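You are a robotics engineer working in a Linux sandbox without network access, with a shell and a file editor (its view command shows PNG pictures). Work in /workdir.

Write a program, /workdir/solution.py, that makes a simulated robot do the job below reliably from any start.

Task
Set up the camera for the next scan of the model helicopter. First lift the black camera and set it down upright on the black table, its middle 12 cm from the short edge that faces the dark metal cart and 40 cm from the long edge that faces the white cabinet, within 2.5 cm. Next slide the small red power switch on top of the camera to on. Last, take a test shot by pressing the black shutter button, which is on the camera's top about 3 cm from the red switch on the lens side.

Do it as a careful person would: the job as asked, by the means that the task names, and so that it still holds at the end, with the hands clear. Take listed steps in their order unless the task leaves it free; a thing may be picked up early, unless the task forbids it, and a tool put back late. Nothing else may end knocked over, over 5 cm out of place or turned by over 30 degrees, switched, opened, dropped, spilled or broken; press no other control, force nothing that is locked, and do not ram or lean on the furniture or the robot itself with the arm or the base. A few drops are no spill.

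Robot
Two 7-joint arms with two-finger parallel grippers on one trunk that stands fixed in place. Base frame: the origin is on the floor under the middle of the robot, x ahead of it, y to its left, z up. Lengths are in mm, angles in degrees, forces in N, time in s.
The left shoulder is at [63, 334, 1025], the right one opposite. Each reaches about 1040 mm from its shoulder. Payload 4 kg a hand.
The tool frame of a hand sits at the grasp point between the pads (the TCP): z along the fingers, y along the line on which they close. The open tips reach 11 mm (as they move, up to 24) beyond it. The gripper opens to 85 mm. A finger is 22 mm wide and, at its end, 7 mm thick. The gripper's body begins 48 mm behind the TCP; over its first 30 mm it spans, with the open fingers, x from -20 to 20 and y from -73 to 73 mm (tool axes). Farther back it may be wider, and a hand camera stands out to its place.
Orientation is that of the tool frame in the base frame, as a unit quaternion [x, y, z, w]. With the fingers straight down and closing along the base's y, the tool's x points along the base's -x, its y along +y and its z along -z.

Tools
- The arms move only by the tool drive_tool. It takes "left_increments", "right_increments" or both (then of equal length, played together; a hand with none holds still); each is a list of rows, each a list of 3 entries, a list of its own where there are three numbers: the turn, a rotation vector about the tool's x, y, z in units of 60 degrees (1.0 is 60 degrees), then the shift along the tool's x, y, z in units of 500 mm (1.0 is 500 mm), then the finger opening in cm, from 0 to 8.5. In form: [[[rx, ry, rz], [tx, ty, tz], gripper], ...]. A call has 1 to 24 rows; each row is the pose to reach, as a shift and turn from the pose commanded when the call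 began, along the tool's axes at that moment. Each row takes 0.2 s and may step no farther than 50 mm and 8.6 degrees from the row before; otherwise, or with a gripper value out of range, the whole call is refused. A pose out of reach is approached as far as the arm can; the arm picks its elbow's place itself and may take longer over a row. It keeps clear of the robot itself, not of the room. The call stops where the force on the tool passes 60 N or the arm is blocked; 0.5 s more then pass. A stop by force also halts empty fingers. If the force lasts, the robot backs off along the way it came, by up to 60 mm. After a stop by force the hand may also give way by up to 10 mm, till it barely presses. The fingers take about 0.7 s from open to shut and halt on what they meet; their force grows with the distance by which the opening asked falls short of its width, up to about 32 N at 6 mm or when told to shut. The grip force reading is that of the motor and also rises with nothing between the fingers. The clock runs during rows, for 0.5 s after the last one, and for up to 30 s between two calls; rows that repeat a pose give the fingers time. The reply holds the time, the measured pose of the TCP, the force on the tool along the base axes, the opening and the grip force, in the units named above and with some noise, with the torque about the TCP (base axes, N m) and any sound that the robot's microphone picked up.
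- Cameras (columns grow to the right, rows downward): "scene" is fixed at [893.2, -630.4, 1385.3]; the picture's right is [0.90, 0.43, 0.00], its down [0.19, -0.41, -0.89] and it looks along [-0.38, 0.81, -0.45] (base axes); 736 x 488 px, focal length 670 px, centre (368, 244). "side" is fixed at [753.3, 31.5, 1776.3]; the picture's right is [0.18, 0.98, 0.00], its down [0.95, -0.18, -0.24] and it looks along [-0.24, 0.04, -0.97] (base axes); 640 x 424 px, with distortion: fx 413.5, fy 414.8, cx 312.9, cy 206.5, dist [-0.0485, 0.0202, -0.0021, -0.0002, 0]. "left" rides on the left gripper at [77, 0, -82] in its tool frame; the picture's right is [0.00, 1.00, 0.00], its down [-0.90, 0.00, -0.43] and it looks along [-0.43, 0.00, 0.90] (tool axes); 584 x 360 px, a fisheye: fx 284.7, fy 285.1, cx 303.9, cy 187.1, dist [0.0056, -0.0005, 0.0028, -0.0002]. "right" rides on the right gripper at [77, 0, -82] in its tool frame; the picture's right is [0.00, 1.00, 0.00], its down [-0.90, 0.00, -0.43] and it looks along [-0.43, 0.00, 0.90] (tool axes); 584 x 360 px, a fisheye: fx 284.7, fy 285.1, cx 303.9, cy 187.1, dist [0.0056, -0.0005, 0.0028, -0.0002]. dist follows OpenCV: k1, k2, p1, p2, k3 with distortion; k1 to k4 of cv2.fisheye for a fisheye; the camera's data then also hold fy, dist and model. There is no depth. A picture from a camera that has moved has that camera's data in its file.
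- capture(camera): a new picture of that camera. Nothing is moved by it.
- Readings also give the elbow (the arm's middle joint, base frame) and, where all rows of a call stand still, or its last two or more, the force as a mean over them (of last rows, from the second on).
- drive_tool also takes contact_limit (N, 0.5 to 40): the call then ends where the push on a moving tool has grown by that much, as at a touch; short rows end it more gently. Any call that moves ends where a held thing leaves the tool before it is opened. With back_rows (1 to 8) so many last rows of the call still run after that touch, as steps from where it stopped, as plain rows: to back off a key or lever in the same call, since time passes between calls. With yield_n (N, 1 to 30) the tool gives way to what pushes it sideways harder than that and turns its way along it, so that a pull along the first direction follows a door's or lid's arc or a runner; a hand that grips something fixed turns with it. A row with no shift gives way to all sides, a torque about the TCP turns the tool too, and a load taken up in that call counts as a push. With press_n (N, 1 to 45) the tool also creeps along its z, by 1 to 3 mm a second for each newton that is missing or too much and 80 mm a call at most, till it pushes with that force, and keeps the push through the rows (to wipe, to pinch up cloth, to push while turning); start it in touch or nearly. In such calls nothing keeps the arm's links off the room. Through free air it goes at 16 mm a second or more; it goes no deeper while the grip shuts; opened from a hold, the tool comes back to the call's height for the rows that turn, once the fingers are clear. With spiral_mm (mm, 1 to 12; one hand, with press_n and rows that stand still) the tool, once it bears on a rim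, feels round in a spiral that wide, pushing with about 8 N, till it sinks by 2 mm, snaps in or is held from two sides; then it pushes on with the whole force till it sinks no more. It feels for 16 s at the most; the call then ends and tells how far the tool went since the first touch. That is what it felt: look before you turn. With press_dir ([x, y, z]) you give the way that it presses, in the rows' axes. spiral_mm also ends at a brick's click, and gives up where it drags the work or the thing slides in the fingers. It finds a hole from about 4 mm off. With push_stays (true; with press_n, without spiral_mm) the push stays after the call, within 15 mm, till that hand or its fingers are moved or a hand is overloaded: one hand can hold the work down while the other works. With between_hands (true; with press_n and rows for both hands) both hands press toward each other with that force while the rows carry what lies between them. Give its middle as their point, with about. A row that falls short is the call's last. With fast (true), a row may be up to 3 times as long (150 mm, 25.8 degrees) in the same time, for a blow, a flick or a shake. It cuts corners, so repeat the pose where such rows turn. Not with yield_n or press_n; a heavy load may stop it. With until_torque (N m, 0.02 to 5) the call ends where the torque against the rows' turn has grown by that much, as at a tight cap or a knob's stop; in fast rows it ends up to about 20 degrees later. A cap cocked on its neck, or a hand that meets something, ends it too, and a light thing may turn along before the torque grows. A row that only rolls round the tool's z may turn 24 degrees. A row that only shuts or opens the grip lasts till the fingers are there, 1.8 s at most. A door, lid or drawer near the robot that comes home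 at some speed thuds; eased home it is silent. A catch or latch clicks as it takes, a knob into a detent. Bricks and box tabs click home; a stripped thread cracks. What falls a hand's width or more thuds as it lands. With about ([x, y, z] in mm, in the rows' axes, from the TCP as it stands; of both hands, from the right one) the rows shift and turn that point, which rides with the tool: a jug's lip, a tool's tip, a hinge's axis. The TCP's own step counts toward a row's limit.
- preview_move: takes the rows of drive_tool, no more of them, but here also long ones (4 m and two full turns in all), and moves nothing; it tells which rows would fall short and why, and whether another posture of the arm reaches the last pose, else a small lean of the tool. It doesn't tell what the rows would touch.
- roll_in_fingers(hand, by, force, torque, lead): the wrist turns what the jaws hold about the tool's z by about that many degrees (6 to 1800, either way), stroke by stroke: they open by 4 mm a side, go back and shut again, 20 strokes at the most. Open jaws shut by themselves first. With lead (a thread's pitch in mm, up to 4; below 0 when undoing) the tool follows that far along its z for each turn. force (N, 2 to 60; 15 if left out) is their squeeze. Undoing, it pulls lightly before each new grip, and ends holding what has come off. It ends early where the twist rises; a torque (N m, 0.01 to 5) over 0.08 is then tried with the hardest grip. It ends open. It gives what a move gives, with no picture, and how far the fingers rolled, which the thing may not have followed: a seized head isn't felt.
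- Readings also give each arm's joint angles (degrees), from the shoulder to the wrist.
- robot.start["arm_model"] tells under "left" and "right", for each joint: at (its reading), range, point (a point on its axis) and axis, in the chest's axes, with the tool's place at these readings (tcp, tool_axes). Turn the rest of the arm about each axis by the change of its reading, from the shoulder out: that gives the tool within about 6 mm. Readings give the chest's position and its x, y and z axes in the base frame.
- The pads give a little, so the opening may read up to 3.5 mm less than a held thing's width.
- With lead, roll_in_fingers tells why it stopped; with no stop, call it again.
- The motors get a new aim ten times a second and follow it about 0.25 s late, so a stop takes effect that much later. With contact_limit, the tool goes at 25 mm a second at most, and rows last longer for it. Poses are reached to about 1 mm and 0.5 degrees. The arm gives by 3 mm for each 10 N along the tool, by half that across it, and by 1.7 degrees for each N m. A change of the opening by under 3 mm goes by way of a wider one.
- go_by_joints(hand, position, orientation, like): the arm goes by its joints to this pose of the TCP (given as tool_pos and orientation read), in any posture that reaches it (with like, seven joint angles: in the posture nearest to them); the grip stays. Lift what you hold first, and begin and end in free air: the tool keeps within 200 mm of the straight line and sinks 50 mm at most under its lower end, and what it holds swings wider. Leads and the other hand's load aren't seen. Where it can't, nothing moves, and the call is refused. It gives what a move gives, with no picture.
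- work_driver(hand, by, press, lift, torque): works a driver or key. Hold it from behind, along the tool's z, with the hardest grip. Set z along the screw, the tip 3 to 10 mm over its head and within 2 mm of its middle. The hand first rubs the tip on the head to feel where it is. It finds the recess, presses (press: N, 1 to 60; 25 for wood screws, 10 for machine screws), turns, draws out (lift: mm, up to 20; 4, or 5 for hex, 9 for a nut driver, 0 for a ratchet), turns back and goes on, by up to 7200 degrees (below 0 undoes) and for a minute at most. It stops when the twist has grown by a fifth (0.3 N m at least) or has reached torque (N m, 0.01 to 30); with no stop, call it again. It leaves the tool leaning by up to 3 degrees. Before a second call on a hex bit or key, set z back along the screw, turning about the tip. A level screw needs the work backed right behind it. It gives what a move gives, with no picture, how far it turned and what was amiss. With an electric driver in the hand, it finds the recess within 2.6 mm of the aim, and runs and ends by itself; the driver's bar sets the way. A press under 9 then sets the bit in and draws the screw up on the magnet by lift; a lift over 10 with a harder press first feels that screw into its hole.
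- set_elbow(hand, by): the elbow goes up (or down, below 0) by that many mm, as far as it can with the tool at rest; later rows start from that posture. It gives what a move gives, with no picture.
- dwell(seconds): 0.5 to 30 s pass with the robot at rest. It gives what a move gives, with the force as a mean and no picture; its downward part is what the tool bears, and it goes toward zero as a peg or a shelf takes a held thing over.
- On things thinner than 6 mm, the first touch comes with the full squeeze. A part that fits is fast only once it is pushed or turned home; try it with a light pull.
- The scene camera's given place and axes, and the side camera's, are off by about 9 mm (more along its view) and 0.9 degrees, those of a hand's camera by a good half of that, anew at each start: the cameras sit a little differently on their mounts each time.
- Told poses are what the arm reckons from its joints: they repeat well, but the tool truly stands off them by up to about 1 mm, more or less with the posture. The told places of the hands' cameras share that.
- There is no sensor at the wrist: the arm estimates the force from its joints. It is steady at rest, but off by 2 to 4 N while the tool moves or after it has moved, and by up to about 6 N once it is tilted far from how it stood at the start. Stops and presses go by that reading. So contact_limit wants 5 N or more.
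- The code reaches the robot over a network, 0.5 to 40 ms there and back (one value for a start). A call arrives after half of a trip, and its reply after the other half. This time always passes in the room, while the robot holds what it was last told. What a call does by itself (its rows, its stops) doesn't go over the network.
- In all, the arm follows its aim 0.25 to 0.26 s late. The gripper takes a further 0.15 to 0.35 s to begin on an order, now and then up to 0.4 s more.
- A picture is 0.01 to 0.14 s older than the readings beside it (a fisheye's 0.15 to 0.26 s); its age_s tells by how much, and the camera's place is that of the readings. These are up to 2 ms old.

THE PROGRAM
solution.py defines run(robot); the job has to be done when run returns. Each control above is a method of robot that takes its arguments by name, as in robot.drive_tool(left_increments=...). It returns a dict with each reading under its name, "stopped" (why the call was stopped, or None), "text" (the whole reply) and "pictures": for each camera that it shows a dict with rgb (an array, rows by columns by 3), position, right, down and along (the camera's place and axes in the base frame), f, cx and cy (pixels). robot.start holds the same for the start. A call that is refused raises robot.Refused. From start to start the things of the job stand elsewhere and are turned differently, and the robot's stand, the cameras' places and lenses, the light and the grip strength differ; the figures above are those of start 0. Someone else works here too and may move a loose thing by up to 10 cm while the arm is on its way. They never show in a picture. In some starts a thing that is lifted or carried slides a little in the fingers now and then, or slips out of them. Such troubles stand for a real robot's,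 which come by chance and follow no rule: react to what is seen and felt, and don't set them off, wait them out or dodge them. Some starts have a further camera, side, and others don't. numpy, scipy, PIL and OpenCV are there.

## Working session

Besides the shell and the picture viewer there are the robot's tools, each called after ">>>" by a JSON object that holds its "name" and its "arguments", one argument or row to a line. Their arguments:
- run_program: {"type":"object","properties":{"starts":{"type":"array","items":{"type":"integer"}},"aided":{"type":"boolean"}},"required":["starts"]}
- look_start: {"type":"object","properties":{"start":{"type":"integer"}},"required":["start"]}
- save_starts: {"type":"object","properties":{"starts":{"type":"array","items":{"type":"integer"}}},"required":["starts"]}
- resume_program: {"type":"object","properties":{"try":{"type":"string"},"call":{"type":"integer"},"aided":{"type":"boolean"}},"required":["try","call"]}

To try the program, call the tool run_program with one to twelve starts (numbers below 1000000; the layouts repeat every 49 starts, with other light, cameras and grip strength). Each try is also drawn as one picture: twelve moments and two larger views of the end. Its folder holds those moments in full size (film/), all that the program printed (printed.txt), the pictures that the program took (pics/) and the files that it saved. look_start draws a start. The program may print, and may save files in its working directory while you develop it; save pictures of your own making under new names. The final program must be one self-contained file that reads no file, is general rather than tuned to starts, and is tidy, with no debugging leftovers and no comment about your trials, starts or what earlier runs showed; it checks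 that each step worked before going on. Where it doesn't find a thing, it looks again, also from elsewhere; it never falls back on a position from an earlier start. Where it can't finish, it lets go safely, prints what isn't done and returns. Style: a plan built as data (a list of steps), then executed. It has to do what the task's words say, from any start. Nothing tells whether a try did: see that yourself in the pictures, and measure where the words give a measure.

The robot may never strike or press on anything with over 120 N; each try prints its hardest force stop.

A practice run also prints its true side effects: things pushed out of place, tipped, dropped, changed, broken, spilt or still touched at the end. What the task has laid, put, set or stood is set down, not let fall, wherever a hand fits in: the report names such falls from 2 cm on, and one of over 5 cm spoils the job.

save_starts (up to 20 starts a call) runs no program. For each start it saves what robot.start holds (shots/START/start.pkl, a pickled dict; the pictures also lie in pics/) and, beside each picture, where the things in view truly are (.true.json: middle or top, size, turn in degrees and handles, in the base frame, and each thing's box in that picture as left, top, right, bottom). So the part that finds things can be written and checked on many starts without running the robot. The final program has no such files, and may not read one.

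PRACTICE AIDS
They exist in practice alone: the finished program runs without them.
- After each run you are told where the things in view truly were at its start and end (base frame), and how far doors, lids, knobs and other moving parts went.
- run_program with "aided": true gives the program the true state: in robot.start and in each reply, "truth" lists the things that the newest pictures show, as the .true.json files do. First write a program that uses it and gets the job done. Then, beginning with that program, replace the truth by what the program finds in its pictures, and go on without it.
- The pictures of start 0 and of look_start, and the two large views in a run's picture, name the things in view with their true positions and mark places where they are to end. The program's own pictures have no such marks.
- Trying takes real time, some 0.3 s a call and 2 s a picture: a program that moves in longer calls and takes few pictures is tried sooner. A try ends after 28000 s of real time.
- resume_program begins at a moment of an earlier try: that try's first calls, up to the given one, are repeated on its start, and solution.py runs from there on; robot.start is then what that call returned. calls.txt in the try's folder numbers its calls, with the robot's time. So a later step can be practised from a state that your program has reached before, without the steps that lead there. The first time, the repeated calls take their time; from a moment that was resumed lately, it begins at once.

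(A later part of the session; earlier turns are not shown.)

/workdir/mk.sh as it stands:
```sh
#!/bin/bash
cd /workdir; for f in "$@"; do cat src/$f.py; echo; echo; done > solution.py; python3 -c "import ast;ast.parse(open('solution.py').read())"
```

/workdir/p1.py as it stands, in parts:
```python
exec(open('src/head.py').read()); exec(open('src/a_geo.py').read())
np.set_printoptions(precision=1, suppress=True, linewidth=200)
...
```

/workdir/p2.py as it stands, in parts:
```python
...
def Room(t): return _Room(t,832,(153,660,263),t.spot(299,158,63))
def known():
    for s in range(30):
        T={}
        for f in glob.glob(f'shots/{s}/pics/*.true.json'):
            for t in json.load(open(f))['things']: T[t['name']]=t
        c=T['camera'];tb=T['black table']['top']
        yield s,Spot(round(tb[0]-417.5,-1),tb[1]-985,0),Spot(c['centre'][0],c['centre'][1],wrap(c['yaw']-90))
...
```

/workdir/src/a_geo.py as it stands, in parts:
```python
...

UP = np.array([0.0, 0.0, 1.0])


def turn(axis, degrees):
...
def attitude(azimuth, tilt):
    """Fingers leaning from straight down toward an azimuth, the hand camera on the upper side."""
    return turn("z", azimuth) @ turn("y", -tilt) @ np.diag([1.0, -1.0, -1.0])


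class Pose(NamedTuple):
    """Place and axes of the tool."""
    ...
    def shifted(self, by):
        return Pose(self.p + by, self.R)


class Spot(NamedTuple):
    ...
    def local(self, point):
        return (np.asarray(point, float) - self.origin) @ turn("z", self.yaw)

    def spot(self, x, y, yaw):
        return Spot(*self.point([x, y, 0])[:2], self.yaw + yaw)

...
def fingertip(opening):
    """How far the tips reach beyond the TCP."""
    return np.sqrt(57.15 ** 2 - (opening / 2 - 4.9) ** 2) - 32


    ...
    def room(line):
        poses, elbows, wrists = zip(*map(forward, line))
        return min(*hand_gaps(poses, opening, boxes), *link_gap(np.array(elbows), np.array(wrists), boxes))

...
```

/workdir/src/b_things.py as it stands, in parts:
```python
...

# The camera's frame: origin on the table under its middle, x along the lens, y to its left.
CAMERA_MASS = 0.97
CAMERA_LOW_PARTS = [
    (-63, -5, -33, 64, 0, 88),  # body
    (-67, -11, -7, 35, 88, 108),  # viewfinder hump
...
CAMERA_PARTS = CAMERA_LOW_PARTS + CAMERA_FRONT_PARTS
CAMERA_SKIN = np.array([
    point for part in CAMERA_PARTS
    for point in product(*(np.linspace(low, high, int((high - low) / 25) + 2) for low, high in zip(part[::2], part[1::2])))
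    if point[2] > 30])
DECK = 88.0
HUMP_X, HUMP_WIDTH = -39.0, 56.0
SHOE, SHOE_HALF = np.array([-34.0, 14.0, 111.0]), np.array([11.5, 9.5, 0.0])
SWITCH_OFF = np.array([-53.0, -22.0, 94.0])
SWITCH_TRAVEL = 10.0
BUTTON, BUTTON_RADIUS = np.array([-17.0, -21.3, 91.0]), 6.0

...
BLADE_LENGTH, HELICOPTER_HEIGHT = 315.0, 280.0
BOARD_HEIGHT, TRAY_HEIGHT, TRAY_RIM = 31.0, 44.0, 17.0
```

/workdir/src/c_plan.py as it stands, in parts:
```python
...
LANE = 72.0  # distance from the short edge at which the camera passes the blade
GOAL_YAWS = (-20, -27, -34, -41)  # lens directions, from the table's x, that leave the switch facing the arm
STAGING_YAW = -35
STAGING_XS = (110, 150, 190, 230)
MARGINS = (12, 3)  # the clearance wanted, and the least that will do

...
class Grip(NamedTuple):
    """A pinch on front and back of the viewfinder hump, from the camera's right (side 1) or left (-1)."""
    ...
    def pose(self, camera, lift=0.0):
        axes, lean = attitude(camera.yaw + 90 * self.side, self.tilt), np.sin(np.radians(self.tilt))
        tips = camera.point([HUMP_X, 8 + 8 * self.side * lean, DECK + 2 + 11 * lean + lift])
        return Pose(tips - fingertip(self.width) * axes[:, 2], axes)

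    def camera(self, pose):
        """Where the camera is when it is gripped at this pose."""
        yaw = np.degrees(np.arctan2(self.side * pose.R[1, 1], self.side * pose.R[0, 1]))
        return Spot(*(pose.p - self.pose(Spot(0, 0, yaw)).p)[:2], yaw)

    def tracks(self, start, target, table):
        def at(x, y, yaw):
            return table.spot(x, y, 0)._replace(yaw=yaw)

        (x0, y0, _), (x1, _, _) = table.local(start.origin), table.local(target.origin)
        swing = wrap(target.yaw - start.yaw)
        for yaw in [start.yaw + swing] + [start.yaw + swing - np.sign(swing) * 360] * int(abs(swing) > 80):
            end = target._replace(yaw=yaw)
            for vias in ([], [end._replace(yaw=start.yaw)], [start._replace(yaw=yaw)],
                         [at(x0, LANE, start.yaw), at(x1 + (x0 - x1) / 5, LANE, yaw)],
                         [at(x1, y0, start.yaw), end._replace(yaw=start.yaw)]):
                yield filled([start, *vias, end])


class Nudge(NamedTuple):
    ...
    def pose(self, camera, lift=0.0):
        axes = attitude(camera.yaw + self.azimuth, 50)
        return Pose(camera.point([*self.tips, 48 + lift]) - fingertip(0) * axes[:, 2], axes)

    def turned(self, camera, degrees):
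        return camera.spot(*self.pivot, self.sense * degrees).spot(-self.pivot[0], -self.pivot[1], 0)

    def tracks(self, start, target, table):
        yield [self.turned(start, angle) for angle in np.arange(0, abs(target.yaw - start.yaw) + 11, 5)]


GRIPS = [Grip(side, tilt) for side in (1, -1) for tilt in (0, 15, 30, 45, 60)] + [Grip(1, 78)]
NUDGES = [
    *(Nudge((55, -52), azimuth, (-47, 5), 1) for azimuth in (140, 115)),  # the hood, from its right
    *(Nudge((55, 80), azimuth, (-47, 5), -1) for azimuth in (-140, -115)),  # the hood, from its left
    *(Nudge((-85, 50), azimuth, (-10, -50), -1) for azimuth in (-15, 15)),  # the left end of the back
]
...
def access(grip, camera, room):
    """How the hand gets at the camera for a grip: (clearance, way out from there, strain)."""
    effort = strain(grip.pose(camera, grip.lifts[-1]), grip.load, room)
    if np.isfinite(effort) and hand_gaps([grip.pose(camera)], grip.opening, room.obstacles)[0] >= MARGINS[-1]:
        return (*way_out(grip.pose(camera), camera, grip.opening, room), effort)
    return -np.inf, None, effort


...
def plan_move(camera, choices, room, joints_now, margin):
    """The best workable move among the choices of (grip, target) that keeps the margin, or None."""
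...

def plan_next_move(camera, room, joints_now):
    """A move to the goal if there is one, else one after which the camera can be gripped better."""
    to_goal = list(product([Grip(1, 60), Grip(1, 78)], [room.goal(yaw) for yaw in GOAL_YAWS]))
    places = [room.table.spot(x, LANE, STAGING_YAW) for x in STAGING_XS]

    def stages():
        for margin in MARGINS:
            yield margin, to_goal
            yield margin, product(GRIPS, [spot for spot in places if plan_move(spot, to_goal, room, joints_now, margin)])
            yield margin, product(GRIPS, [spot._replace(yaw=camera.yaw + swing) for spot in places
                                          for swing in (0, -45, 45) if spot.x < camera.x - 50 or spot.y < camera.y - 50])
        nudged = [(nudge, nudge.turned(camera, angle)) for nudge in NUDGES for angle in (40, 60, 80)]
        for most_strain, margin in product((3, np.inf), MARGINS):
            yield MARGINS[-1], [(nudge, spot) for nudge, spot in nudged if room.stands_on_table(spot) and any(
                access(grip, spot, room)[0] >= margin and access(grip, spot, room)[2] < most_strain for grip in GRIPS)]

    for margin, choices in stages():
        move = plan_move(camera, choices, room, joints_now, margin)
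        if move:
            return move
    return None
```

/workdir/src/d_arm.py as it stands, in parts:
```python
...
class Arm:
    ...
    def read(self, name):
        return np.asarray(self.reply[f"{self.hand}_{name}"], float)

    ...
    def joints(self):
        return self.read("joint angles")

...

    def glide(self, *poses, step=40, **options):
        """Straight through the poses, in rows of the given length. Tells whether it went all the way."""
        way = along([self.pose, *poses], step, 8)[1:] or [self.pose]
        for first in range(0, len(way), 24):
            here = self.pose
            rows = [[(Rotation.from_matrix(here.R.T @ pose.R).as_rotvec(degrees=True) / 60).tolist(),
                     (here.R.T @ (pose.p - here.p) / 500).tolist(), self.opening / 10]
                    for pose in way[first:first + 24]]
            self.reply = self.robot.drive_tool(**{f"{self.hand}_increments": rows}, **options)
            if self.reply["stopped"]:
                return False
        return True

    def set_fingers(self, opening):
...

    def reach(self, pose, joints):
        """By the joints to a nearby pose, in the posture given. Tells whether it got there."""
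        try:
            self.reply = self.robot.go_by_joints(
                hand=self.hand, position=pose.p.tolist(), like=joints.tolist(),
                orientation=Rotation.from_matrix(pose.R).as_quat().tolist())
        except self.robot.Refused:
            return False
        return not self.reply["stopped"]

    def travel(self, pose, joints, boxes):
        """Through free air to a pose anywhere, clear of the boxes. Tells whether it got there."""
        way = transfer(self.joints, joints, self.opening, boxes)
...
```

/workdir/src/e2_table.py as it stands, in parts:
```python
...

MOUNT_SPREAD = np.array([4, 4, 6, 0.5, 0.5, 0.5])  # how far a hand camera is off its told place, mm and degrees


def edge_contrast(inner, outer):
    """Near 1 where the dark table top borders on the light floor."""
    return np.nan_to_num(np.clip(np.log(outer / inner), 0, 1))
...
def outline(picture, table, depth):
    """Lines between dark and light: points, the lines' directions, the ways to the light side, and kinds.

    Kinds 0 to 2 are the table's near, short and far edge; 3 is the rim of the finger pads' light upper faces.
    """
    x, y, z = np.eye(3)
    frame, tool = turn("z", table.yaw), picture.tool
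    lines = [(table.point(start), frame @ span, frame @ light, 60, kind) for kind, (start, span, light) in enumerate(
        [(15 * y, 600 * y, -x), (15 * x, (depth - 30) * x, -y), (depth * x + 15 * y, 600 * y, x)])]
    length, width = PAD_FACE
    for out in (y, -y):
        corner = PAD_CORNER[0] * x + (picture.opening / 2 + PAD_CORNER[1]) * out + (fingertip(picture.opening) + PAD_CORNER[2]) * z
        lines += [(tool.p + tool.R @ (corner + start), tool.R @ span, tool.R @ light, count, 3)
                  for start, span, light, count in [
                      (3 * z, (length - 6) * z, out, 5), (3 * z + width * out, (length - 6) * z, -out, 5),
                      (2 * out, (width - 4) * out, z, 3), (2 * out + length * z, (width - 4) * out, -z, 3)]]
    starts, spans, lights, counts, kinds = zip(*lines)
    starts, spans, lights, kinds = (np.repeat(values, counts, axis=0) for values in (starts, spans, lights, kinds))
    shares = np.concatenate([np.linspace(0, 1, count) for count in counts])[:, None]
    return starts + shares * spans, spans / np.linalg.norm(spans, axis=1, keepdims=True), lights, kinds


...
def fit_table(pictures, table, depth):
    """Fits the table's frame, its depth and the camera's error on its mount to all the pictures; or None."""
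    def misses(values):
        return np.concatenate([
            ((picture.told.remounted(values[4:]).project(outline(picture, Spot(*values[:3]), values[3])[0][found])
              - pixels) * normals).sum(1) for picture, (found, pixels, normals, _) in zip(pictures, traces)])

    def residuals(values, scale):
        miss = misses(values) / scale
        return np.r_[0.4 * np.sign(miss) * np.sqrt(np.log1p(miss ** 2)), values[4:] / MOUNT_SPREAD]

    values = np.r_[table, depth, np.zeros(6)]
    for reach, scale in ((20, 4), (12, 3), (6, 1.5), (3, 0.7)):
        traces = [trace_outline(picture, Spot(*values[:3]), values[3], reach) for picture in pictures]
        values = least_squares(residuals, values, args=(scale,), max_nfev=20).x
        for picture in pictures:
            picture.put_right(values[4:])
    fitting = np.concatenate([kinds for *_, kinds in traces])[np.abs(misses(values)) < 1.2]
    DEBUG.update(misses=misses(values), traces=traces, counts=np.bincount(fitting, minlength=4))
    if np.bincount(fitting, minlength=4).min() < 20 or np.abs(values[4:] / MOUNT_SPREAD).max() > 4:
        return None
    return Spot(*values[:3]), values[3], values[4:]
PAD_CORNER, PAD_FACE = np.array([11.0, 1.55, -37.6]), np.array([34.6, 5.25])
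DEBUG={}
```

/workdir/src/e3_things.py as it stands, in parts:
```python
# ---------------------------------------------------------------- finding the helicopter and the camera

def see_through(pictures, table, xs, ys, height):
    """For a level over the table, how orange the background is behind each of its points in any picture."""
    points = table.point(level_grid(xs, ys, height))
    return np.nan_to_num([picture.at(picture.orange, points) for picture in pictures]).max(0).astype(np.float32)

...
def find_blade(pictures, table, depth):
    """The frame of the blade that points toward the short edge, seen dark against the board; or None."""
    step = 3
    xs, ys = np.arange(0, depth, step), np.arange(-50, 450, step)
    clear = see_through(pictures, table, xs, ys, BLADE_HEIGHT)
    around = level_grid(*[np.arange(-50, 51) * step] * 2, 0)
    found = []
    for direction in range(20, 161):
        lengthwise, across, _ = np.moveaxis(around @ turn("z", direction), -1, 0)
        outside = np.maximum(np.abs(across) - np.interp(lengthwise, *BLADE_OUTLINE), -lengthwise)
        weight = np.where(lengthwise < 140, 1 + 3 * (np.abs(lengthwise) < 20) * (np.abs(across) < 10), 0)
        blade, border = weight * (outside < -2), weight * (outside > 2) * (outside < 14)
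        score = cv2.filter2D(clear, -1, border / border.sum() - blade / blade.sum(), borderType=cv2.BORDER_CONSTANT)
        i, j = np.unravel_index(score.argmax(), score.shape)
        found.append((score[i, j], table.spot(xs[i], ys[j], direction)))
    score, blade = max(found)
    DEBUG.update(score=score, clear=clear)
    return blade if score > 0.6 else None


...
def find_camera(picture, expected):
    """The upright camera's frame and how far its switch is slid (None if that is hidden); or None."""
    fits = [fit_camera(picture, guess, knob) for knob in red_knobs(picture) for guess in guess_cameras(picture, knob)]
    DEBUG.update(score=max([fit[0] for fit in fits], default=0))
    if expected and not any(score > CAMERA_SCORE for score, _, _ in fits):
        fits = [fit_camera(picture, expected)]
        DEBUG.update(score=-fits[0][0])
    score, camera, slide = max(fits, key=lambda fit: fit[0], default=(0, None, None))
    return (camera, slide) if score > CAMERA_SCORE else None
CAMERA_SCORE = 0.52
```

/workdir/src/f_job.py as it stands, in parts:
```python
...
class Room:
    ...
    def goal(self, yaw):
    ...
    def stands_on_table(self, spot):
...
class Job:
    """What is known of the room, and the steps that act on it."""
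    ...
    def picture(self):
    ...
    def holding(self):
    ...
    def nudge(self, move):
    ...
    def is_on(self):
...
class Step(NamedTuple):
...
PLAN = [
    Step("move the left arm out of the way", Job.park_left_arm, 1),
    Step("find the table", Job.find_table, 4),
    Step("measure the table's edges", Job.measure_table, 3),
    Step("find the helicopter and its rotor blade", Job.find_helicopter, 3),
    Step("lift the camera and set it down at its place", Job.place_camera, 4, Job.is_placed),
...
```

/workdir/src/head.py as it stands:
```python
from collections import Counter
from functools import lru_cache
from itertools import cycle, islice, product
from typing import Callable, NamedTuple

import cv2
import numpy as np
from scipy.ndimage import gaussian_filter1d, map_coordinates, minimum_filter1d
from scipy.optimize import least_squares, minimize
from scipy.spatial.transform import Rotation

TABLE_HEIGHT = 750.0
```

```bash
cd /workdir && cat src/f_job.py
```

```text
# ---------------------------------------------------------------- the job

FROM_SHORT_EDGE, FROM_FAR_EDGE = 120.0, 400.0
AIM_OFFSET = (0, -3)  # from the camera's place toward the shoulder, to spare the arm

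# Places of the TCP, each with the azimuth and tilt of the fingers: in the base frame, then in the table's.
LOOKOUTS = [((420, -120, 1180), 180, 0), ((400, -40, 1200), 150, 0), ((450, -250, 1200), 120, 0)]
TABLE_VIEWS = [((130, 40, 280), 120, 0), ((130, 70, 280), 20, 20), ((330, 70, 280), 45, 45),
               ((250, 40, 300), 90, 30), ((90, 80, 300), -30, 10), ((380, 40, 300), 30, 55)]
BLADE_VIEWS = [((330, -70, 270), 55, 68), ((250, -80, 270), 75, 70), ((170, -50, 270), 62, 66),
               ((280, -30, 250), 85, 70), ((220, -30, 250), 60, 70), ((360, -40, 250), 70, 70)]
CAMERA_VIEWS = [((130, 70, 270), 20, 20), ((260, 80, 270), 35, 35), ((380, 80, 270), 45, 50),
                ((100, 150, 290), -30, 10), ((220, 30, 330), 70, 30), ((130, 40, 280), 120, 0)]


class Room:
    """The table, and boxes that the arm and the carried camera keep clear of."""

    def __init__(self, table, depth, tray=None, blade=None):
        self.table, self.depth = table, depth
        if blade:
            x, y, _ = table.local(blade.point([BLADE_LENGTH, 0, 0]))
            self.obstacles = np.r_[blade.boxes(BLADE_PARTS), table.boxes([
                (*tray, y + 200, 0, TRAY_HEIGHT), (x - 330, x + 330, y - 107, y + 200, 0, HELICOPTER_HEIGHT)])]
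        else:
            self.obstacles = table.boxes([(0, depth, 300, 900, 0, HELICOPTER_HEIGHT)])
        top, aisle_side = (0, depth, 0, 2000, -40, 0), (-500, 1000, -1500, -540, -TABLE_HEIGHT, 320)
        trunk = Spot(0, 0, 0).boxes([(-200, 60, -120, 700, -TABLE_HEIGHT, 1200)])
        self.all_boxes = np.r_[self.obstacles, table.boxes([top, aisle_side]), trunk]
        self.free_air_boxes = np.r_[self.all_boxes, table.boxes([(0, 600, -50, 330, 0, 190)])]
        self.place = table.spot(depth - FROM_FAR_EDGE, FROM_SHORT_EDGE, 0)

    def goal(self, yaw):
        return self.place.spot(*AIM_OFFSET, yaw)

    def stands_on_table(self, spot):
        return self.table.local(spot.origin)[:2].min() > 45


class Job:
    """What is known of the room, and the steps that act on it."""

    def __init__(self, robot):
        self.robot = robot
        self.arm = Arm(robot, "right")
        self.lookouts, self.table_views, self.blade_views = map(cycle, (LOOKOUTS, TABLE_VIEWS, BLADE_VIEWS))
        self.survey = []
        self.mount = np.zeros(6)
        self.room = None
        self.camera = None
        self.switch_on = None
        self.set_down = False
        self.way_back = []

    # -- looking

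    def picture(self):
        self.arm.reply = self.robot.dwell(seconds=0.5)
        return Picture(self.robot.capture(camera="right")["pictures"]["right"], self.arm, self.mount)

    def go_to_view(self, place, azimuth, tilt):
        pose = Pose(self.room.table.point(place), attitude(self.room.table.yaw + azimuth, tilt))
        legs, _ = posture_path([pose], [0], self.room.free_air_boxes, self.arm.joints)
        return legs is not None and self.arm.travel(*legs[0], self.room.free_air_boxes)

    def look_around(self, views):
        """Adds pictures from the next three views to the survey, and measures the table anew."""
        self.survey += [self.picture() for view in islice(views, 3) if self.go_to_view(*view)]
        depth = find_depth(self.survey, self.room.table)
        fit = depth and fit_table(self.survey, self.room.table, depth)
        if fit:
            table, depth, self.mount = fit
            self.room = Room(table, depth)
        return bool(fit)

    def sight_camera(self):
        """Looks for the camera from where the hand is. Tells whether it is seen, with its switch's state known."""
        found = find_camera(self.picture(), self.camera)
        if found:
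            self.camera, slide = found
            if slide is not None:
                self.switch_on = slide > 0.65 * SWITCH_TRAVEL
        return found is not None and self.switch_on is not None

    def search_camera(self):
        if self.sight_camera():
            return True
        self.arm.set_fingers(85)
        return any(self.go_to_view(*view) and self.sight_camera() for view in CAMERA_VIEWS)

    # -- getting to the camera and away from it

    def approach(self, way_in, opening):
        """Follows a way in up to its last stop before the camera, as long as the camera stays where it was."""
        planned, seen = self.camera, True
        self.arm.set_fingers(opening)
        if not self.arm.travel(*way_in[0], self.room.free_air_boxes):
            return False
        for index, (pose, joints) in enumerate(way_in[:-1]):
            self.way_back = way_in[:index][::-1]
            by_feel = seen or self.arm.glide(pose, step=5, contact_limit=8)
            if not by_feel or index and not self.arm.reach(pose, joints):
                return False
            seen = self.sight_camera()
            if self.camera.distance(planned) > 8 or abs(wrap(self.camera.yaw - planned.yaw)) > 7:
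                print("The camera is not where it was seen before.")
                return False
        self.way_back = way_in[-2::-1]
        return seen

    def withdraw(self):
        """Leaves the camera by the way laid out for that, and finds it again. Tells whether it is seen."""
        legs, self.way_back = self.way_back, []
        seen = False
        for index, (pose, joints) in enumerate(legs):
            if index == 0 or not self.arm.reach(pose, joints):
                self.arm.glide(pose, step=15)
            self.arm.set_fingers(max(self.arm.opening, LOOK_OPENING))
            seen = seen or self.sight_camera()
        return seen or self.search_camera()

    # -- handling the camera

    def holding(self):
        return self.arm.opening == 0 and abs(self.arm.width - HUMP_WIDTH) < 4

    def lower(self, grip):
        """Lowers the held camera until the table bears it."""
        floor = grip.pose(self.camera).p[2]
        for _ in range(3):
            pose = self.arm.pose
            self.arm.glide(pose.shifted((floor - 5 - pose.p[2]) * UP), step=2.5, contact_limit=9)
            if self.arm.pose.p[2] < floor + 4 or pose.p[2] - self.arm.pose.p[2] < 3:
                break

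    def carry(self, move):
        """Picks the camera up and takes it along the move; on a mishap it is let go where it is."""
        grip, arm = move.grip, self.arm
        if not arm.glide(grip.pose(self.camera), step=10, contact_limit=8):
            print("The fingers met something on their way in.")
            return
        arm.set_fingers(0)
        if not self.holding():
            print("The fingers did not close on the viewfinder hump.")
            arm.set_fingers(grip.opening)
            return
        lift = move.carry[0][0].p[2] - move.way_in[-1][0].p[2]
        arrived = arm.glide(grip.pose(self.camera, lift), step=6) and self.holding() and all(
            arm.reach(*leg) and self.holding() for leg in move.carry[1:])
        if self.holding():
            self.lower(grip)
        self.set_down = self.holding()
        if not self.set_down:
            print("The camera slipped out of the fingers.")
        arm.set_fingers(grip.opening)
        self.camera = grip.camera(arm.pose)
        if arrived:
            self.way_back = move.way_out[1:]
        else:
            poses = way_out(arm.pose, self.camera, grip.opening, self.room)[1] or [arm.pose, arm.pose.shifted(120 * UP)]
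            self.way_back = [(pose, arm.joints) for pose in poses[1:]]

    def nudge(self, move):
        self.set_down = False
        self.arm.set_fingers(0)
        if self.arm.glide(move.grip.pose(self.camera), step=10, contact_limit=8):
            self.arm.glide(*(pose for pose, _ in move.carry[1:-1]), step=6, contact_limit=15)
            self.arm.glide(self.arm.pose.shifted(move.carry[-1][0].p - move.carry[-2][0].p), step=6)
            self.camera, self.way_back = move.target, move.way_out[1:]

    def reach_control(self, stroke):
        """Brings the shut fingers before a control of the camera. Returns the poses of the stroke, or None."""
        options = []
        for skew, tilt in product((0, 12, 24), (68, 58)):
            poses = stroke(self.camera, skew, tilt)
            clear, retreat = way_out(poses[0], self.camera, LOOK_OPENING, self.room)
            clear = min(clear, *hand_gaps(poses, 0, self.room.obstacles))
            if clear >= MARGINS[-1]:
                way = retreat[::-1] + poses[1:]
                legs, worst = posture_path(way, [0] * len(way), self.room.all_boxes, self.arm.joints)
                if legs:
                    options.append((min(clear, 25) - 3 * worst - skew / 6 + tilt / 5, skew, tilt, legs[:len(retreat)]))
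        if not options:
            self.set_down = False  # as it stands the control is out of reach, so it is to be placed anew
            return None
        _, skew, tilt, way_in = max(options, key=lambda option: option[0])
        if not self.approach(way_in, LOOK_OPENING):
            return None
        self.arm.set_fingers(0)
        poses = stroke(self.camera, skew, tilt)
        return poses if self.arm.glide(poses[0], step=8, contact_limit=7) else None

    # -- the steps; each tells whether its aim is seen or heard to be met

    def park_left_arm(self):
        left, swing = Arm(self.robot, "left"), turn("z", 45)
        shoulder = SHOULDER * [1, -1, 1]
        parked = Pose(shoulder + swing @ (left.pose.p - shoulder), swing @ left.pose.R)
        left.glide(parked)
        return np.linalg.norm(left.pose.p - parked.p) < 100

    def find_table(self):
        corner = find_corner(self.picture())
        if corner:
            self.room = Room(corner, 1000)
        else:
            place, azimuth, tilt = next(self.lookouts)
            self.arm.glide(Pose(np.array(place, float), attitude(azimuth, tilt)))
        return corner is not None

    def measure_table(self):
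        return self.look_around(self.table_views)

    def find_helicopter(self):
        self.look_around(self.blade_views)
        table, depth = self.room.table, self.room.depth
        tray, blade = find_tray(self.survey, table, depth), find_blade(self.survey, table, depth)
        if tray and blade:
            self.room = Room(table, depth, tray, blade)
        return bool(tray and blade)

    def is_placed(self, tolerance=17):
        facing = abs(wrap(self.camera.yaw - self.room.table.yaw - np.mean(GOAL_YAWS))) < 25
        return self.set_down and facing and self.camera.distance(self.room.place) < tolerance

    def place_camera(self):
        seen = self.search_camera()
        for _ in range(8):
            move = seen and not self.is_placed(10) and plan_next_move(self.camera, self.room, self.arm.joints)
            if not move:
                break
            if self.approach(move.way_in, max(move.grip.opening, LOOK_OPENING)):
                (self.nudge if isinstance(move.grip, Nudge) else self.carry)(move)
            seen = self.withdraw()
        return seen and self.is_placed()

    def is_on(self):
        return bool(self.switch_on)

    def slide_switch(self):
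        if self.is_on():
            return True
        stroke = self.reach_control(switch_stroke)
        if stroke:
            self.switch_on = None
            for pose in between(*stroke, 2, 8)[3:]:
                if not self.arm.glide(pose, step=2, contact_limit=8) or self.arm.clicked:
                    break
            self.arm.glide(stroke[0], step=8)
        return self.withdraw() and self.is_on()

    def press_shutter(self):
        stroke = self.reach_control(button_stroke)
        clicked = False
        if stroke:
            self.arm.glide(stroke[1], step=1, contact_limit=8)
            clicked = self.arm.clicked
            self.arm.glide(stroke[0], step=8)
        self.withdraw()
        return clicked

    def stand_clear(self):
        self.arm.set_fingers(85)
        self.go_to_view(*CAMERA_VIEWS[2])
        self.switch_on = None
        return self.search_camera() and self.arm.pose.p[2] > TABLE_HEIGHT + HOVER - 20


LOOK_OPENING = 60.0


def finger_stroke(camera, skew, tilt, across, places):
    """Poses that bring a point of the shut fingertips' lowest edge to places in the camera's frame."""
    axes = attitude(camera.yaw + 90 + skew, tilt)
    return [Pose(camera.point(place) - axes @ [-11, across, fingertip(0)], axes) for place in places]


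def switch_stroke(camera, skew, tilt):
    x, y, _ = SWITCH_OFF
    return finger_stroke(camera, skew, tilt, 8, [(x - 18, y - 1, DECK + 3.5), (x + 9, y - 1, DECK + 3.5)])


def button_stroke(camera, skew, tilt):
    return finger_stroke(camera, skew, tilt, 0, [BUTTON + [0, -1.5, 9], BUTTON + [0, -1.5, -6]])


class Step(NamedTuple):
    aim: str
    act: Callable  # tells whether the aim was met
    tries: int
    still_holds: Callable = lambda job: True  # if not, the job goes back to this step


PLAN = [
    Step("move the left arm out of the way", Job.park_left_arm, 1),
    Step("find the table", Job.find_table, 4),
    Step("measure the table's edges", Job.measure_table, 3),
    Step("find the helicopter and its rotor blade", Job.find_helicopter, 3),
    Step("lift the camera and set it down at its place", Job.place_camera, 4, Job.is_placed),
    Step("slide the power switch to on", Job.slide_switch, 6, Job.is_on),
    Step("press the shutter button", Job.press_shutter, 6),
    Step("take the hand away and check the result", Job.stand_clear, 3),
]


def run(robot):
    job = Job(robot)
    tries = Counter()
    index = 0
    while index < len(PLAN):
        step = PLAN[index]
        tries[step] += 1
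        if tries[step] > step.tries:
            print("Not done: " + "; ".join(rest.aim for rest in PLAN[index:]) + ".")
            return
        if step.act(job):
            print(f"Done: {step.aim}.")
            index += 1
        index = next((earlier for earlier in range(index) if not PLAN[earlier].still_holds(job)), index)
```

```bash
cd /workdir && cp -r src src_before_tidy && python3 - <<'EOF'
import re
def sub(path, old, new, count=1):
    s=open(path).read()
    assert s.count(old)>=1, (path, old)
    if count==1: assert s.count(old)==1, (path, old, s.count(old))
    open(path,'w').write(s.replace(old,new))

# head
s=open('src/head.py').read()
s='''"""Sets the camera up for a scan: puts it at its place on the table, switches it on and takes a test shot.

The right arm does the work and sees with its own hand camera. PLAN, at the end of the file, lists the steps.
Lengths are in mm, angles in degrees, forces in N.
"""

'''+s.replace('\nTABLE_HEIGHT = 750.0\n','')
open('src/head.py','w').write(s.rstrip('\n')+'\n')
sub('src/a_geo.py','UP = np.array([0.0, 0.0, 1.0])\n','UP = np.array([0.0, 0.0, 1.0])\nTABLE_HEIGHT = 750.0\n')

# table
sub('src/e2_table.py','''PAD_CORNER, PAD_FACE = np.array([11.0, 1.55, -37.6]), np.array([34.6, 5.25])
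DEBUG={}
''','')
sub('src/e2_table.py','''    DEBUG.update(misses=misses(values), traces=traces, counts=np.bincount(fitting, minlength=4))
''','')
sub('src/e2_table.py','''mm and degrees

''','''mm and degrees
PAD_CORNER = np.array([11.0, 1.55, -37.6])  # of a finger pad's light upper face, from the tip's inner edge
PAD_FACE = (34.6, 5.25)  # that face's length and width

''')
sub('src/e2_table.py','''        corner = PAD_CORNER[0] * x + (picture.opening / 2 + PAD_CORNER[1]) * out + (fingertip(picture.opening) + PAD_CORNER[2]) * z
''','''        corner = (PAD_CORNER + [0, picture.opening / 2, fingertip(picture.opening)]) * (x + out + z)
''')

# things
sub('src/e3_things.py','CAMERA_SCORE = 0.52\n','')
sub('src/e3_things.py','''helicopter and the camera

''','''helicopter and the camera

CAMERA_SCORE = 0.52  # the least match that counts as seeing the camera


''')
sub('src/e3_things.py','    DEBUG.update(score=score, clear=clear)\n','')
sub('src/e3_things.py','    DEBUG.update(score=max([fit[0] for fit in fits], default=0))\n','')
sub('src/e3_things.py','        DEBUG.update(score=-fits[0][0])\n','')

# shapes
sub('src/b_things.py','''CAMERA_SKIN = np.array([
    point for part in CAMERA_PARTS
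    for point in product(*(np.linspace(low, high, int((high - low) / 25) + 2) for low, high in zip(part[::2], part[1::2])))
    if point[2] > 30])
DECK = 88.0
HUMP_X, HUMP_WIDTH = -39.0, 56.0
SHOE, SHOE_HALF = np.array([-34.0, 14.0, 111.0]), np.array([11.5, 9.5, 0.0])
SWITCH_OFF = np.array([-53.0, -22.0, 94.0])
SWITCH_TRAVEL = 10.0
''','''CAMERA_SKIN = np.array([  # points over its upper parts, to keep clear of things while it is carried
    point for part in CAMERA_PARTS
    for point in product(*(np.linspace(a, b, int((b - a) / 25) + 2) for a, b in zip(part[::2], part[1::2])))
    if point[2] > 30])
DECK = 88.0  # the top of its body
HUMP_X, HUMP_WIDTH = -39.0, 56.0
SHOE, SHOE_HALF = np.array([-34.0, 14.0, 111.0]), np.array([11.5, 9.5, 0.0])  # the bright flash shoe
SWITCH_OFF = np.array([-53.0, -22.0, 94.0])
SWITCH_TRAVEL = 10.0  # toward the lens
''')
sub('src/b_things.py','''y to its left.
CAMERA_MASS = 0.97
''','''y to its left.
# Parts are boxes, given as their x, y and z ranges.
CAMERA_MASS = 0.97  # kg
''')
sub('src/b_things.py','''BOARD_HEIGHT, TRAY_HEIGHT, TRAY_RIM = 31.0, 44.0, 17.0''','''BOARD_HEIGHT, TRAY_HEIGHT, TRAY_RIM = 31.0, 44.0, 17.0  # the helicopter stands on an orange board in a tray''')

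# plan
sub('src/c_plan.py','''            yield margin, product(GRIPS, [spot for spot in places if plan_move(spot, to_goal, room, joints_now, margin)])
''','''            yield margin, product(GRIPS, [spot for spot in places
                                          if plan_move(spot, to_goal, room, joints_now, margin)])
''')
EOF
awk 'length>120{print FILENAME": "FNR": "length}' src/{head,a_geo,b_things,c_plan,d_arm,e1_picture,e2_table,e3_things,f_job}.py; python3 -m pyflakes --version; python3 -m flake8 --version; python3 -m pycodestyle --version; ls; cat p2.py | head -60
```

```text
src/c_plan.py: 175: 121
an1.py
an2.py
an3.py
an4.py
cv.py
cv2_.py
dv.py
e1.py
e2.py
e3.py
e4.py
e5.py
e6.py
e7.py
kin.py
lib0.py
m1.py
m2.py
m3.py
m4.py
mk.sh
mkd.sh
o1.py
o2.py
o3.py
o4.py
o5.py
o6.py
o7.py
o8.py
p1.py
p2.py
p3.py
pics
runs
shots
solution.py
src
src_before_tidy
start0
tab.py
tile.py
v
vis.py
import sys,time,json,glob
for f in ('head','a_geo','b_things','c_plan','f_job'): exec(open(f'src/{f}.py').read())
np.set_printoptions(precision=1, suppress=True, linewidth=200)
_Room=Room
def Room(t): return _Room(t,832,(153,660,263),t.spot(299,158,63))
def known():
    for s in range(30):
        T={}
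        for f in glob.glob(f'shots/{s}/pics/*.true.json'):
            for t in json.load(open(f))['things']: T[t['name']]=t
        c=T['camera'];tb=T['black table']['top']
        yield s,Spot(round(tb[0]-417.5,-1),tb[1]-985,0),Spot(c['centre'][0],c['centre'][1],wrap(c['yaw']-90))
def rand(n,seed,move=0):
    g=np.random.default_rng(seed); k=0
    while k<n:
        t=Spot(g.choice([350,400,450]),g.choice([-150,-100,-50]),0); x,y=g.uniform(60,305),g.uniform(57,162)
        if move:
            a=g.uniform(0,6.28); r=g.uniform(30,100); x+=r*np.cos(a); y+=r*np.sin(a)
            if x<50 or y<50: continue
        c=t.spot(x,y,g.uniform(-180,180))
        if gap(c.point(CAMERA_SKIN),0,Room(t).obstacles)<5: continue
        yield k,t,c; k+=1
if __name__=='__main__':
  src=known() if len(sys.argv)<2 else rand(int(sys.argv[1]),int(sys.argv[2]),int(sys.argv[3]))
  for s,table,cam in src:
    room=Room(table); q=np.array([20,20,0,90,0,60,-30.]); out=[]; t0=time.time(); c=cam; ok=False
    for k in range(5):
        m=plan_next_move(c,room,q)
        if m is None: out.append('NONE'); break
        tr=transfer(q,m.way_in[0][1],m.grip.opening,room.free_air_boxes)
        B=room.obstacles
        cl=min(*hand_gaps([p for p,_ in m.way_in+m.way_out],m.grip.opening,B),*hand_gaps(along([p for p,_ in m.carry],8,4),m.grip.width,B))
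        tq=max(shoulder_torque(p.p,*forward(j)[1:],m.grip.load) for p,j in m.carry)
        out.append('%s->(%.0f,%.0f) %s cl%.0f tq%.1f tr%s'%(str(tuple(m.grip)) if isinstance(m.grip,Grip) else 'NUDGE%d'%m.grip.azimuth,table.local(m.target.point([0,0,0]))[0],m.target.yaw,''.join('_^'[p.p[2]-m.way_in[-1][0].p[2]>30 and 1 or 0] for p,_ in m.carry),cl,tq,len(tr) if tr else None))
        c=m.target; q=m.way_out[-1][1]
        if c.distance(room.goal(0))<1: ok=True; break
    print(s,table[:2],table.local(cam.point([0,0,0]))[:2].round(),round(cam.yaw),' | '.join(out),'%.1fs'%(time.time()-t0),'' if ok else 'FAIL',flush=True)
python3.13: No module named pyflakes
python3.13: No module named flake8
python3.13: No module named pycodestyle
```

```bash
cd /workdir && python3 - <<'EOF'
def sub(path, old, new):
    s=open(path).read()
    assert s.count(old)==1, (path, old, s.count(old))
    open(path,'w').write(s.replace(old,new))

s=open('src/c_plan.py').read()
i=s.index('def plan_next_move')
s=s[:i]+'''def plan_next_move(camera, room, joints_now):
    """A move to the goal if there is one, else one after which the camera can be gripped better; or None."""
    to_goal = list(product(GOAL_GRIPS, [room.goal(yaw) for yaw in GOAL_YAWS]))
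    staging = [room.table.spot(x, LANE, STAGING_YAW) for x in STAGING_XS]
    nearer = [spot._replace(yaw=camera.yaw + swing) for spot in staging for swing in (0, -45, 45)
              if spot.x < camera.x - 50 or spot.y < camera.y - 50]
    nudged = [(nudge, nudge.turned(camera, angle)) for nudge in NUDGES for angle in (40, 60, 80)]

    def grippable(spot, margin, most_strain):
        ways = (access(grip, spot, room) for grip in GRIPS)
        return room.stands_on_table(spot) and any(clear >= margin and effort < most_strain for clear, _, effort in ways)

    def stages():
        for margin in MARGINS:
            yield margin, to_goal
            yield margin, product(GRIPS, [spot for spot in staging
                                          if plan_move(spot, to_goal, room, joints_now, margin)])
            yield margin, product(GRIPS, nearer)
        for most_strain, margin in product((3, np.inf), MARGINS):
            yield MARGINS[-1], [(nudge, spot) for nudge, spot in nudged if grippable(spot, margin, most_strain)]

    moves = (plan_move(camera, choices, room, joints_now, margin) for margin, choices in stages())
    return next(filter(None, moves), None)


# ---------------------------------------------------------------- strokes on the camera's controls

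def finger_stroke(camera, skew, tilt, across, places):
    """Poses that bring a point of the shut fingertips' lowest edge to places in the camera's frame."""
    axes = attitude(camera.yaw + 90 + skew, tilt)
    return [Pose(camera.point(place) - axes @ [-11, across, fingertip(0)], axes) for place in places]


def switch_stroke(camera, skew, tilt):
    """From behind the power switch to a little beyond its on position."""
    x, y, _ = SWITCH_OFF
    return finger_stroke(camera, skew, tilt, 8, [(x - 18, y - 1, DECK + 3.5), (x + 9, y - 1, DECK + 3.5)])


def button_stroke(camera, skew, tilt):
    """From over the shutter button down onto it."""
    return finger_stroke(camera, skew, tilt, 0, [BUTTON + [0, -1.5, 9], BUTTON + [0, -1.5, -6]])
'''
open('src/c_plan.py','w').write(s)
sub('src/c_plan.py','''+ [Grip(1, 78)]
''','''+ [Grip(1, 78)]
GOAL_GRIPS = [Grip(1, 60), Grip(1, 78)]  # flat enough to pass under the blade
''')
sub('src/c_plan.py','''STAGING_YAW = -35
STAGING_XS = (110, 150, 190, 230)
''','''STAGING_XS, STAGING_YAW = (110, 150, 190, 230), -35  # where the camera is set down to be gripped anew
''')
sub('src/c_plan.py','''    def tracks(self, start, target, table):
        def at(''','''    def tracks(self, start, target, table):
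        """Ways across the table to choose from."""
        def at(''')

s=open('src/f_job.py').read()
i=s.index('LOOK_OPENING = 60.0'); j=s.index('class Step(')
s=s[:i]+'# ---------------------------------------------------------------- the plan\n\n'+s[j:]
open('src/f_job.py','w').write(s)
sub('src/f_job.py','''to spare the arm
''','''to spare the arm
LOOK_OPENING = 60.0  # the hand camera sees through between the fingers at this opening
''')
sub('src/f_job.py','''        if stroke:
            self.switch_on = None
''','''        if stroke and not self.is_on():
            self.switch_on = None
''')
sub('src/f_job.py','''    def nudge(self, move):
''','''    def nudge(self, move):
        """Turns the camera on the table by a push."""
''')
sub('src/f_job.py','''    def reach_control(self, stroke):''','''    def let_go(self):
        """Sets down what is held and takes the hand back from the camera."""
        if self.holding():
            self.arm.glide(self.arm.pose.shifted(-45 * UP), step=2.5, contact_limit=9)
        self.arm.set_fingers(max(self.arm.opening, Grip.opening))
        self.arm.glide(*(pose for pose, _ in self.way_back), step=15)

    def reach_control(self, stroke):''')
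s=open('src/f_job.py').read()
i=s.index('def run(robot)')
s=s[:i]+'''def attempt(step, job):
    try:
        return step.act(job)
    except job.robot.Refused as refusal:
        print(f"A move was refused: {refusal}")
        job.let_go()
        return False


def run(robot):
    job = Job(robot)
    tries = Counter()
    index = 0
    while index < len(PLAN):
        step = PLAN[index]
        tries[step] += 1
        if tries[step] > step.tries:
            job.let_go()
            print("Not done: " + "; ".join(rest.aim for rest in PLAN[index:]) + ".")
            return
        if attempt(step, job):
            print(f"Done: {step.aim}.")
            index += 1
        index = next((earlier for earlier in range(index) if not PLAN[earlier].still_holds(job)), index)
'''
open('src/f_job.py','w').write(s)
EOF
awk 'length>120{print FILENAME": "FNR": "length}' src/{head,a_geo,b_things,c_plan,d_arm,e1_picture,e2_table,e3_things,f_job}.py; time python3 p2.py 2>&1 | cut -c1-200 | tail -32
```

```text
0 (400.0, -100.0) [259. 147.] -18 (1, 78)->(432,-20) ______^__ cl20 tq32.8 tr5 0.6s 
1 (450.0, -50.0) [252. 140.] -79 (1, 78)->(432,-41) _______^____ cl15 tq34.3 tr4 0.3s 
2 (400.0, -50.0) [94. 80.] -53 (1, 60)->(432,-27) ^^^^^________ cl21 tq33.2 tr5 0.4s 
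3 (350.0, -100.0) [104. 124.] -86 (1, 60)->(432,-20) ^^^^^^_____^_ cl28 tq32.7 tr3 0.4s 
4 (400.0, -150.0) [142.  79.] -76 (1, 60)->(432,-20) ^^^_____^^_ cl27 tq32.0 tr5 0.4s 
5 (400.0, -100.0) [ 75. 154.] 17 (1, 60)->(432,-20) ^^^^^^^^^_____^_ cl28 tq33.1 tr5 0.7s 
6 (400.0, -150.0) [151. 158.] -97 (1, 78)->(432,-27) ^^^^^_____^^_ cl22 tq32.8 tr6 0.7s 
7 (350.0, -100.0) [281. 121.] -116 (1, 78)->(432,-34) ___________^__ cl14 tq33.2 tr4 1.1s 
8 (450.0, -100.0) [303.  59.] -101 (1, 78)->(432,-41) ____^_______ cl12 tq33.7 tr4 0.3s 
9 (350.0, -100.0) [99. 76.] -141 (1, 60)->(432,-20) ^^^^^_______^^_ cl28 tq32.7 tr4 1.3s 
10 (450.0, -100.0) [239. 108.] 154 (-1, 60)->(150,154) ^^^^_ cl69 tq31.6 tr3 | (1, 0)->(110,-35) ^^^^^^^^^^^^^_ cl76 tq32.3 tr4 | (1, 78)->(432,-34) ^^^^_____^____ cl21 tq32.9 tr5 6.2s 
11 (350.0, -50.0) [264. 106.] 14 (1, 78)->(432,-41) _^_______ cl15 tq32.2 tr4 0.5s 
12 (400.0, -150.0) [165. 147.] -154 (1, 15)->(190,-35) ^^^^^^^^^_ cl30 tq32.6 tr2 | (1, 60)->(432,-20) ^^____^^_ cl28 tq32.5 tr2 3.5s 
13 (450.0, -100.0) [235. 139.] 69 (-1, 30)->(150,114) ^^^^_ cl57 tq31.7 tr2 | (1, 0)->(110,-35) ^^^^^^^^^^^_ cl130 tq29.5 tr6 | (1, 78)->(432,-34) ^^^^_____^____ cl21 tq32.9 tr5 7.3s 
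14 (350.0, -100.0) [101. 127.] -63 (1, 0)->(190,-35) ^^^^_ cl54 tq27.8 tr1 | (1, 60)->(432,-20) ^^____^^_ cl28 tq30.3 tr4 1.9s 
15 (400.0, -150.0) [199.  85.] -157 (1, 0)->(190,-35) ^^^^^^^^^^^_ cl28 tq32.0 tr2 | (1, 60)->(432,-20) ^^____^^_ cl28 tq32.5 tr4 3.1s 
16 (400.0, -100.0) [140.  57.] 97 (1, 0)->(150,-35) ^^^^^^^^^^_ cl92 tq27.7 tr4 | (1, 60)->(432,-20) ^^^____^^_ cl27 tq33.1 tr4 2.8s 
17 (400.0, -150.0) [234. 143.] 166 (-1, 15)->(150,-35) __^^^^^^^^^^^^^_ cl28 tq32.7 tr4 | (1, 60)->(432,-20) ^^^____^^_ cl27 tq32.2 tr6 2.5s 
18 (450.0, -100.0) [ 71. 115.] 158 (1, 0)->(110,-35) ^^^^^^^^^^^^^_ cl101 tq31.1 tr3 | (1, 78)->(432,-34) ^^^^_____^____ cl21 tq32.9 tr5 3.7s 
19 (400.0, -100.0) [274. 144.] -109 (1, 78)->(432,-20) ____________^__ cl20 tq33.7 tr4 0.8s 
20 (400.0, -100.0) [242. 137.] -60 (1, 60)->(432,-20) _______^^_ cl28 tq32.9 tr5 0.4s 
21 (400.0, -50.0) [212. 128.] 108 (1, 0)->(110,-35) ^^^^^^^^^^^_ cl68 tq33.5 tr5 | (1, 60)->(432,-27) ^^^^_______ cl21 tq33.2 tr5 4.5s 
22 (350.0, -100.0) [167. 115.] -76 (1, 60)->(432,-20) ^^^^_____^^_ cl28 tq32.7 tr4 0.7s 
23 (450.0, -100.0) [258.  76.] 114 (-1, 30)->(190,114) ^^^_ cl91 tq30.9 tr1 | (1, 0)->(110,-35) ^^^^^^^^^^^_ cl120 tq32.1 tr4 | (1, 78)->(432,-34) ^^^^_____^____ cl21 tq32.9 tr7 6.4s 
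24 (400.0, -50.0) [178.  66.] 173 (1, 0)->(110,-35) ^^^^^^^^^^^^_ cl61 tq32.4 tr3 | (1, 60)->(432,-27) ^^^^_______ cl21 tq33.2 tr4 3.4s 
25 (400.0, -50.0) [ 91. 113.] -13 (1, 78)->(432,-34) ^^^^^^________ cl22 tq32.5 tr5 0.5s 
26 (450.0, -50.0) [105. 104.] -119 (1, 78)->(432,-34) ^^^^^^^^^^_______ cl15 tq34.1 tr4 0.3s 
27 (400.0, -50.0) [144. 136.] -68 (1, 78)->(432,-27) ^^^^_____^^_ cl22 tq33.2 tr4 0.7s 
28 (400.0, -150.0) [280. 114.] 5 (1, 78)->(432,-27) _^______ cl23 tq31.4 tr6 0.4s 
29 (450.0, -100.0) [103.  94.] -66 (1, 78)->(432,-34) ^^^^^^^_______ cl15 tq32.9 tr6 0.5s 
real	0m57.344s
user	0m56.420s
sys	0m0.857s
```

```bash
cd /workdir && python3 - <<'EOF'
def sub(path, old, new):
    s=open(path).read()
    assert s.count(old)==1, (path, old, s.count(old))
    open(path,'w').write(s.replace(old,new))
s=open('src/f_job.py').read()
i=s.index('    def let_go(self)'); j=s.index('    def reach_control(')
s=s[:i]+s[j:]
i=s.index('def attempt(')
s=s[:i]+'''def run(robot):
    """Works through the plan. Every step lets go and draws back before it ends, so it is safe to stop after any."""
    job = Job(robot)
    tries = Counter()
    index = 0
    while index < len(PLAN):
        step = PLAN[index]
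        tries[step] += 1
        if tries[step] > step.tries:
            print("Not done: " + "; ".join(rest.aim for rest in PLAN[index:]) + ".")
            return
        if step.act(job):
            print(f"Done: {step.aim}.")
            index += 1
        index = next((earlier for earlier in range(index) if not PLAN[earlier].still_holds(job)), index)
'''
open('src/f_job.py','w').write(s)
sub('src/d_arm.py','''    def glide(self, *poses''','''    def order(self, control, **arguments):
        """Calls one of the robot's controls. Tells whether the move was made to its end."""
        try:
            self.reply = control(**arguments)
        except self.robot.Refused:
            return False
        return not self.reply["stopped"]

    def glide(self, *poses''')
sub('src/d_arm.py','''            self.reply = self.robot.drive_tool(**{f"{self.hand}_increments": rows}, **options)
            if self.reply["stopped"]:
                return False
''','''            if not self.order(self.robot.drive_tool, **{f"{self.hand}_increments": rows}, **options):
                return False
''')
sub('src/d_arm.py','''        try:
            self.reply = self.robot.go_by_joints(
                hand=self.hand, position=pose.p.tolist(), like=joints.tolist(),
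                orientation=Rotation.from_matrix(pose.R).as_quat().tolist())
        except self.robot.Refused:
            return False
        return not self.reply["stopped"]

    def travel''','''        return self.order(self.robot.go_by_joints, hand=self.hand, position=pose.p.tolist(),
                          orientation=Rotation.from_matrix(pose.R).as_quat().tolist(), like=joints.tolist())

    def travel''')
s=open('src/y_log.py').read()
s='DEBUG={}\n'+s
open('src/y_log.py','w').write(s)
EOF
cat > src/x_nudge.py <<'EOF'
_plan_move0=plan_move
_forced=[0]
_pn0=plan_next_move
def plan_next_move(c,room,q):
    if _forced[0]<1:
        _forced[0]+=1
        import zlib
        nudged=[(n,n.turned(c,a)) for n in NUDGES for a in (60,)]
        ms=[m for m in (plan_move(c,[ch],room,q,3) for ch in nudged if room.stands_on_table(ch[1])) if m]
        print('nudges',[tuple(m.grip) for m in ms])
        if ms:
            return ms[int(c.x+c.y)%len(ms)]
    return _pn0(c,room,q)
EOF
./mk.sh head a_geo b_things c_plan d_arm e1_picture e2_table e3_things f_job x_nudge y_log; python3 - <<'EOF'
import sys
sys.argv=['x']
exec(open('/workdir/p2.py').read().split("if __name__")[0])
for s,table,cam in known():
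    room=Room(table); q=np.array([20,20,0,90,0,60,-30.])
    ms=[i for i,n in enumerate(NUDGES) if room.stands_on_table(n.turned(cam,60)) and plan_move(cam,[(n,n.turned(cam,60))],room,q,3)]
    print(s,table.local(cam.origin)[:2].round(),round(cam.yaw),ms)
EOF
```

```text
0 [259. 147.] -18 []
1 [252. 140.] -79 []
2 [94. 80.] -53 []
3 [104. 124.] -86 []
4 [142.  79.] -76 []
5 [ 75. 154.] 17 []
6 [151. 158.] -97 []
7 [281. 121.] -116 [0, 1]
8 [303.  59.] -101 []
9 [99. 76.] -141 []
10 [239. 108.] 154 []
11 [264. 106.] 14 []
12 [165. 147.] -154 [0]
13 [235. 139.] 69 []
14 [101. 127.] -63 []
15 [199.  85.] -157 []
16 [140.  57.] 97 []
17 [234. 143.] 166 [3]
18 [ 71. 115.] 158 []
19 [274. 144.] -109 [1]
20 [242. 137.] -60 []
21 [212. 128.] 108 []
22 [167. 115.] -76 []
23 [258.  76.] 114 []
24 [178.  66.] 173 [3]
25 [ 91. 113.] -13 []
26 [105. 104.] -119 [0, 1]
27 [144. 136.] -68 []
28 [280. 114.] 5 []
29 [103.  94.] -66 []
```

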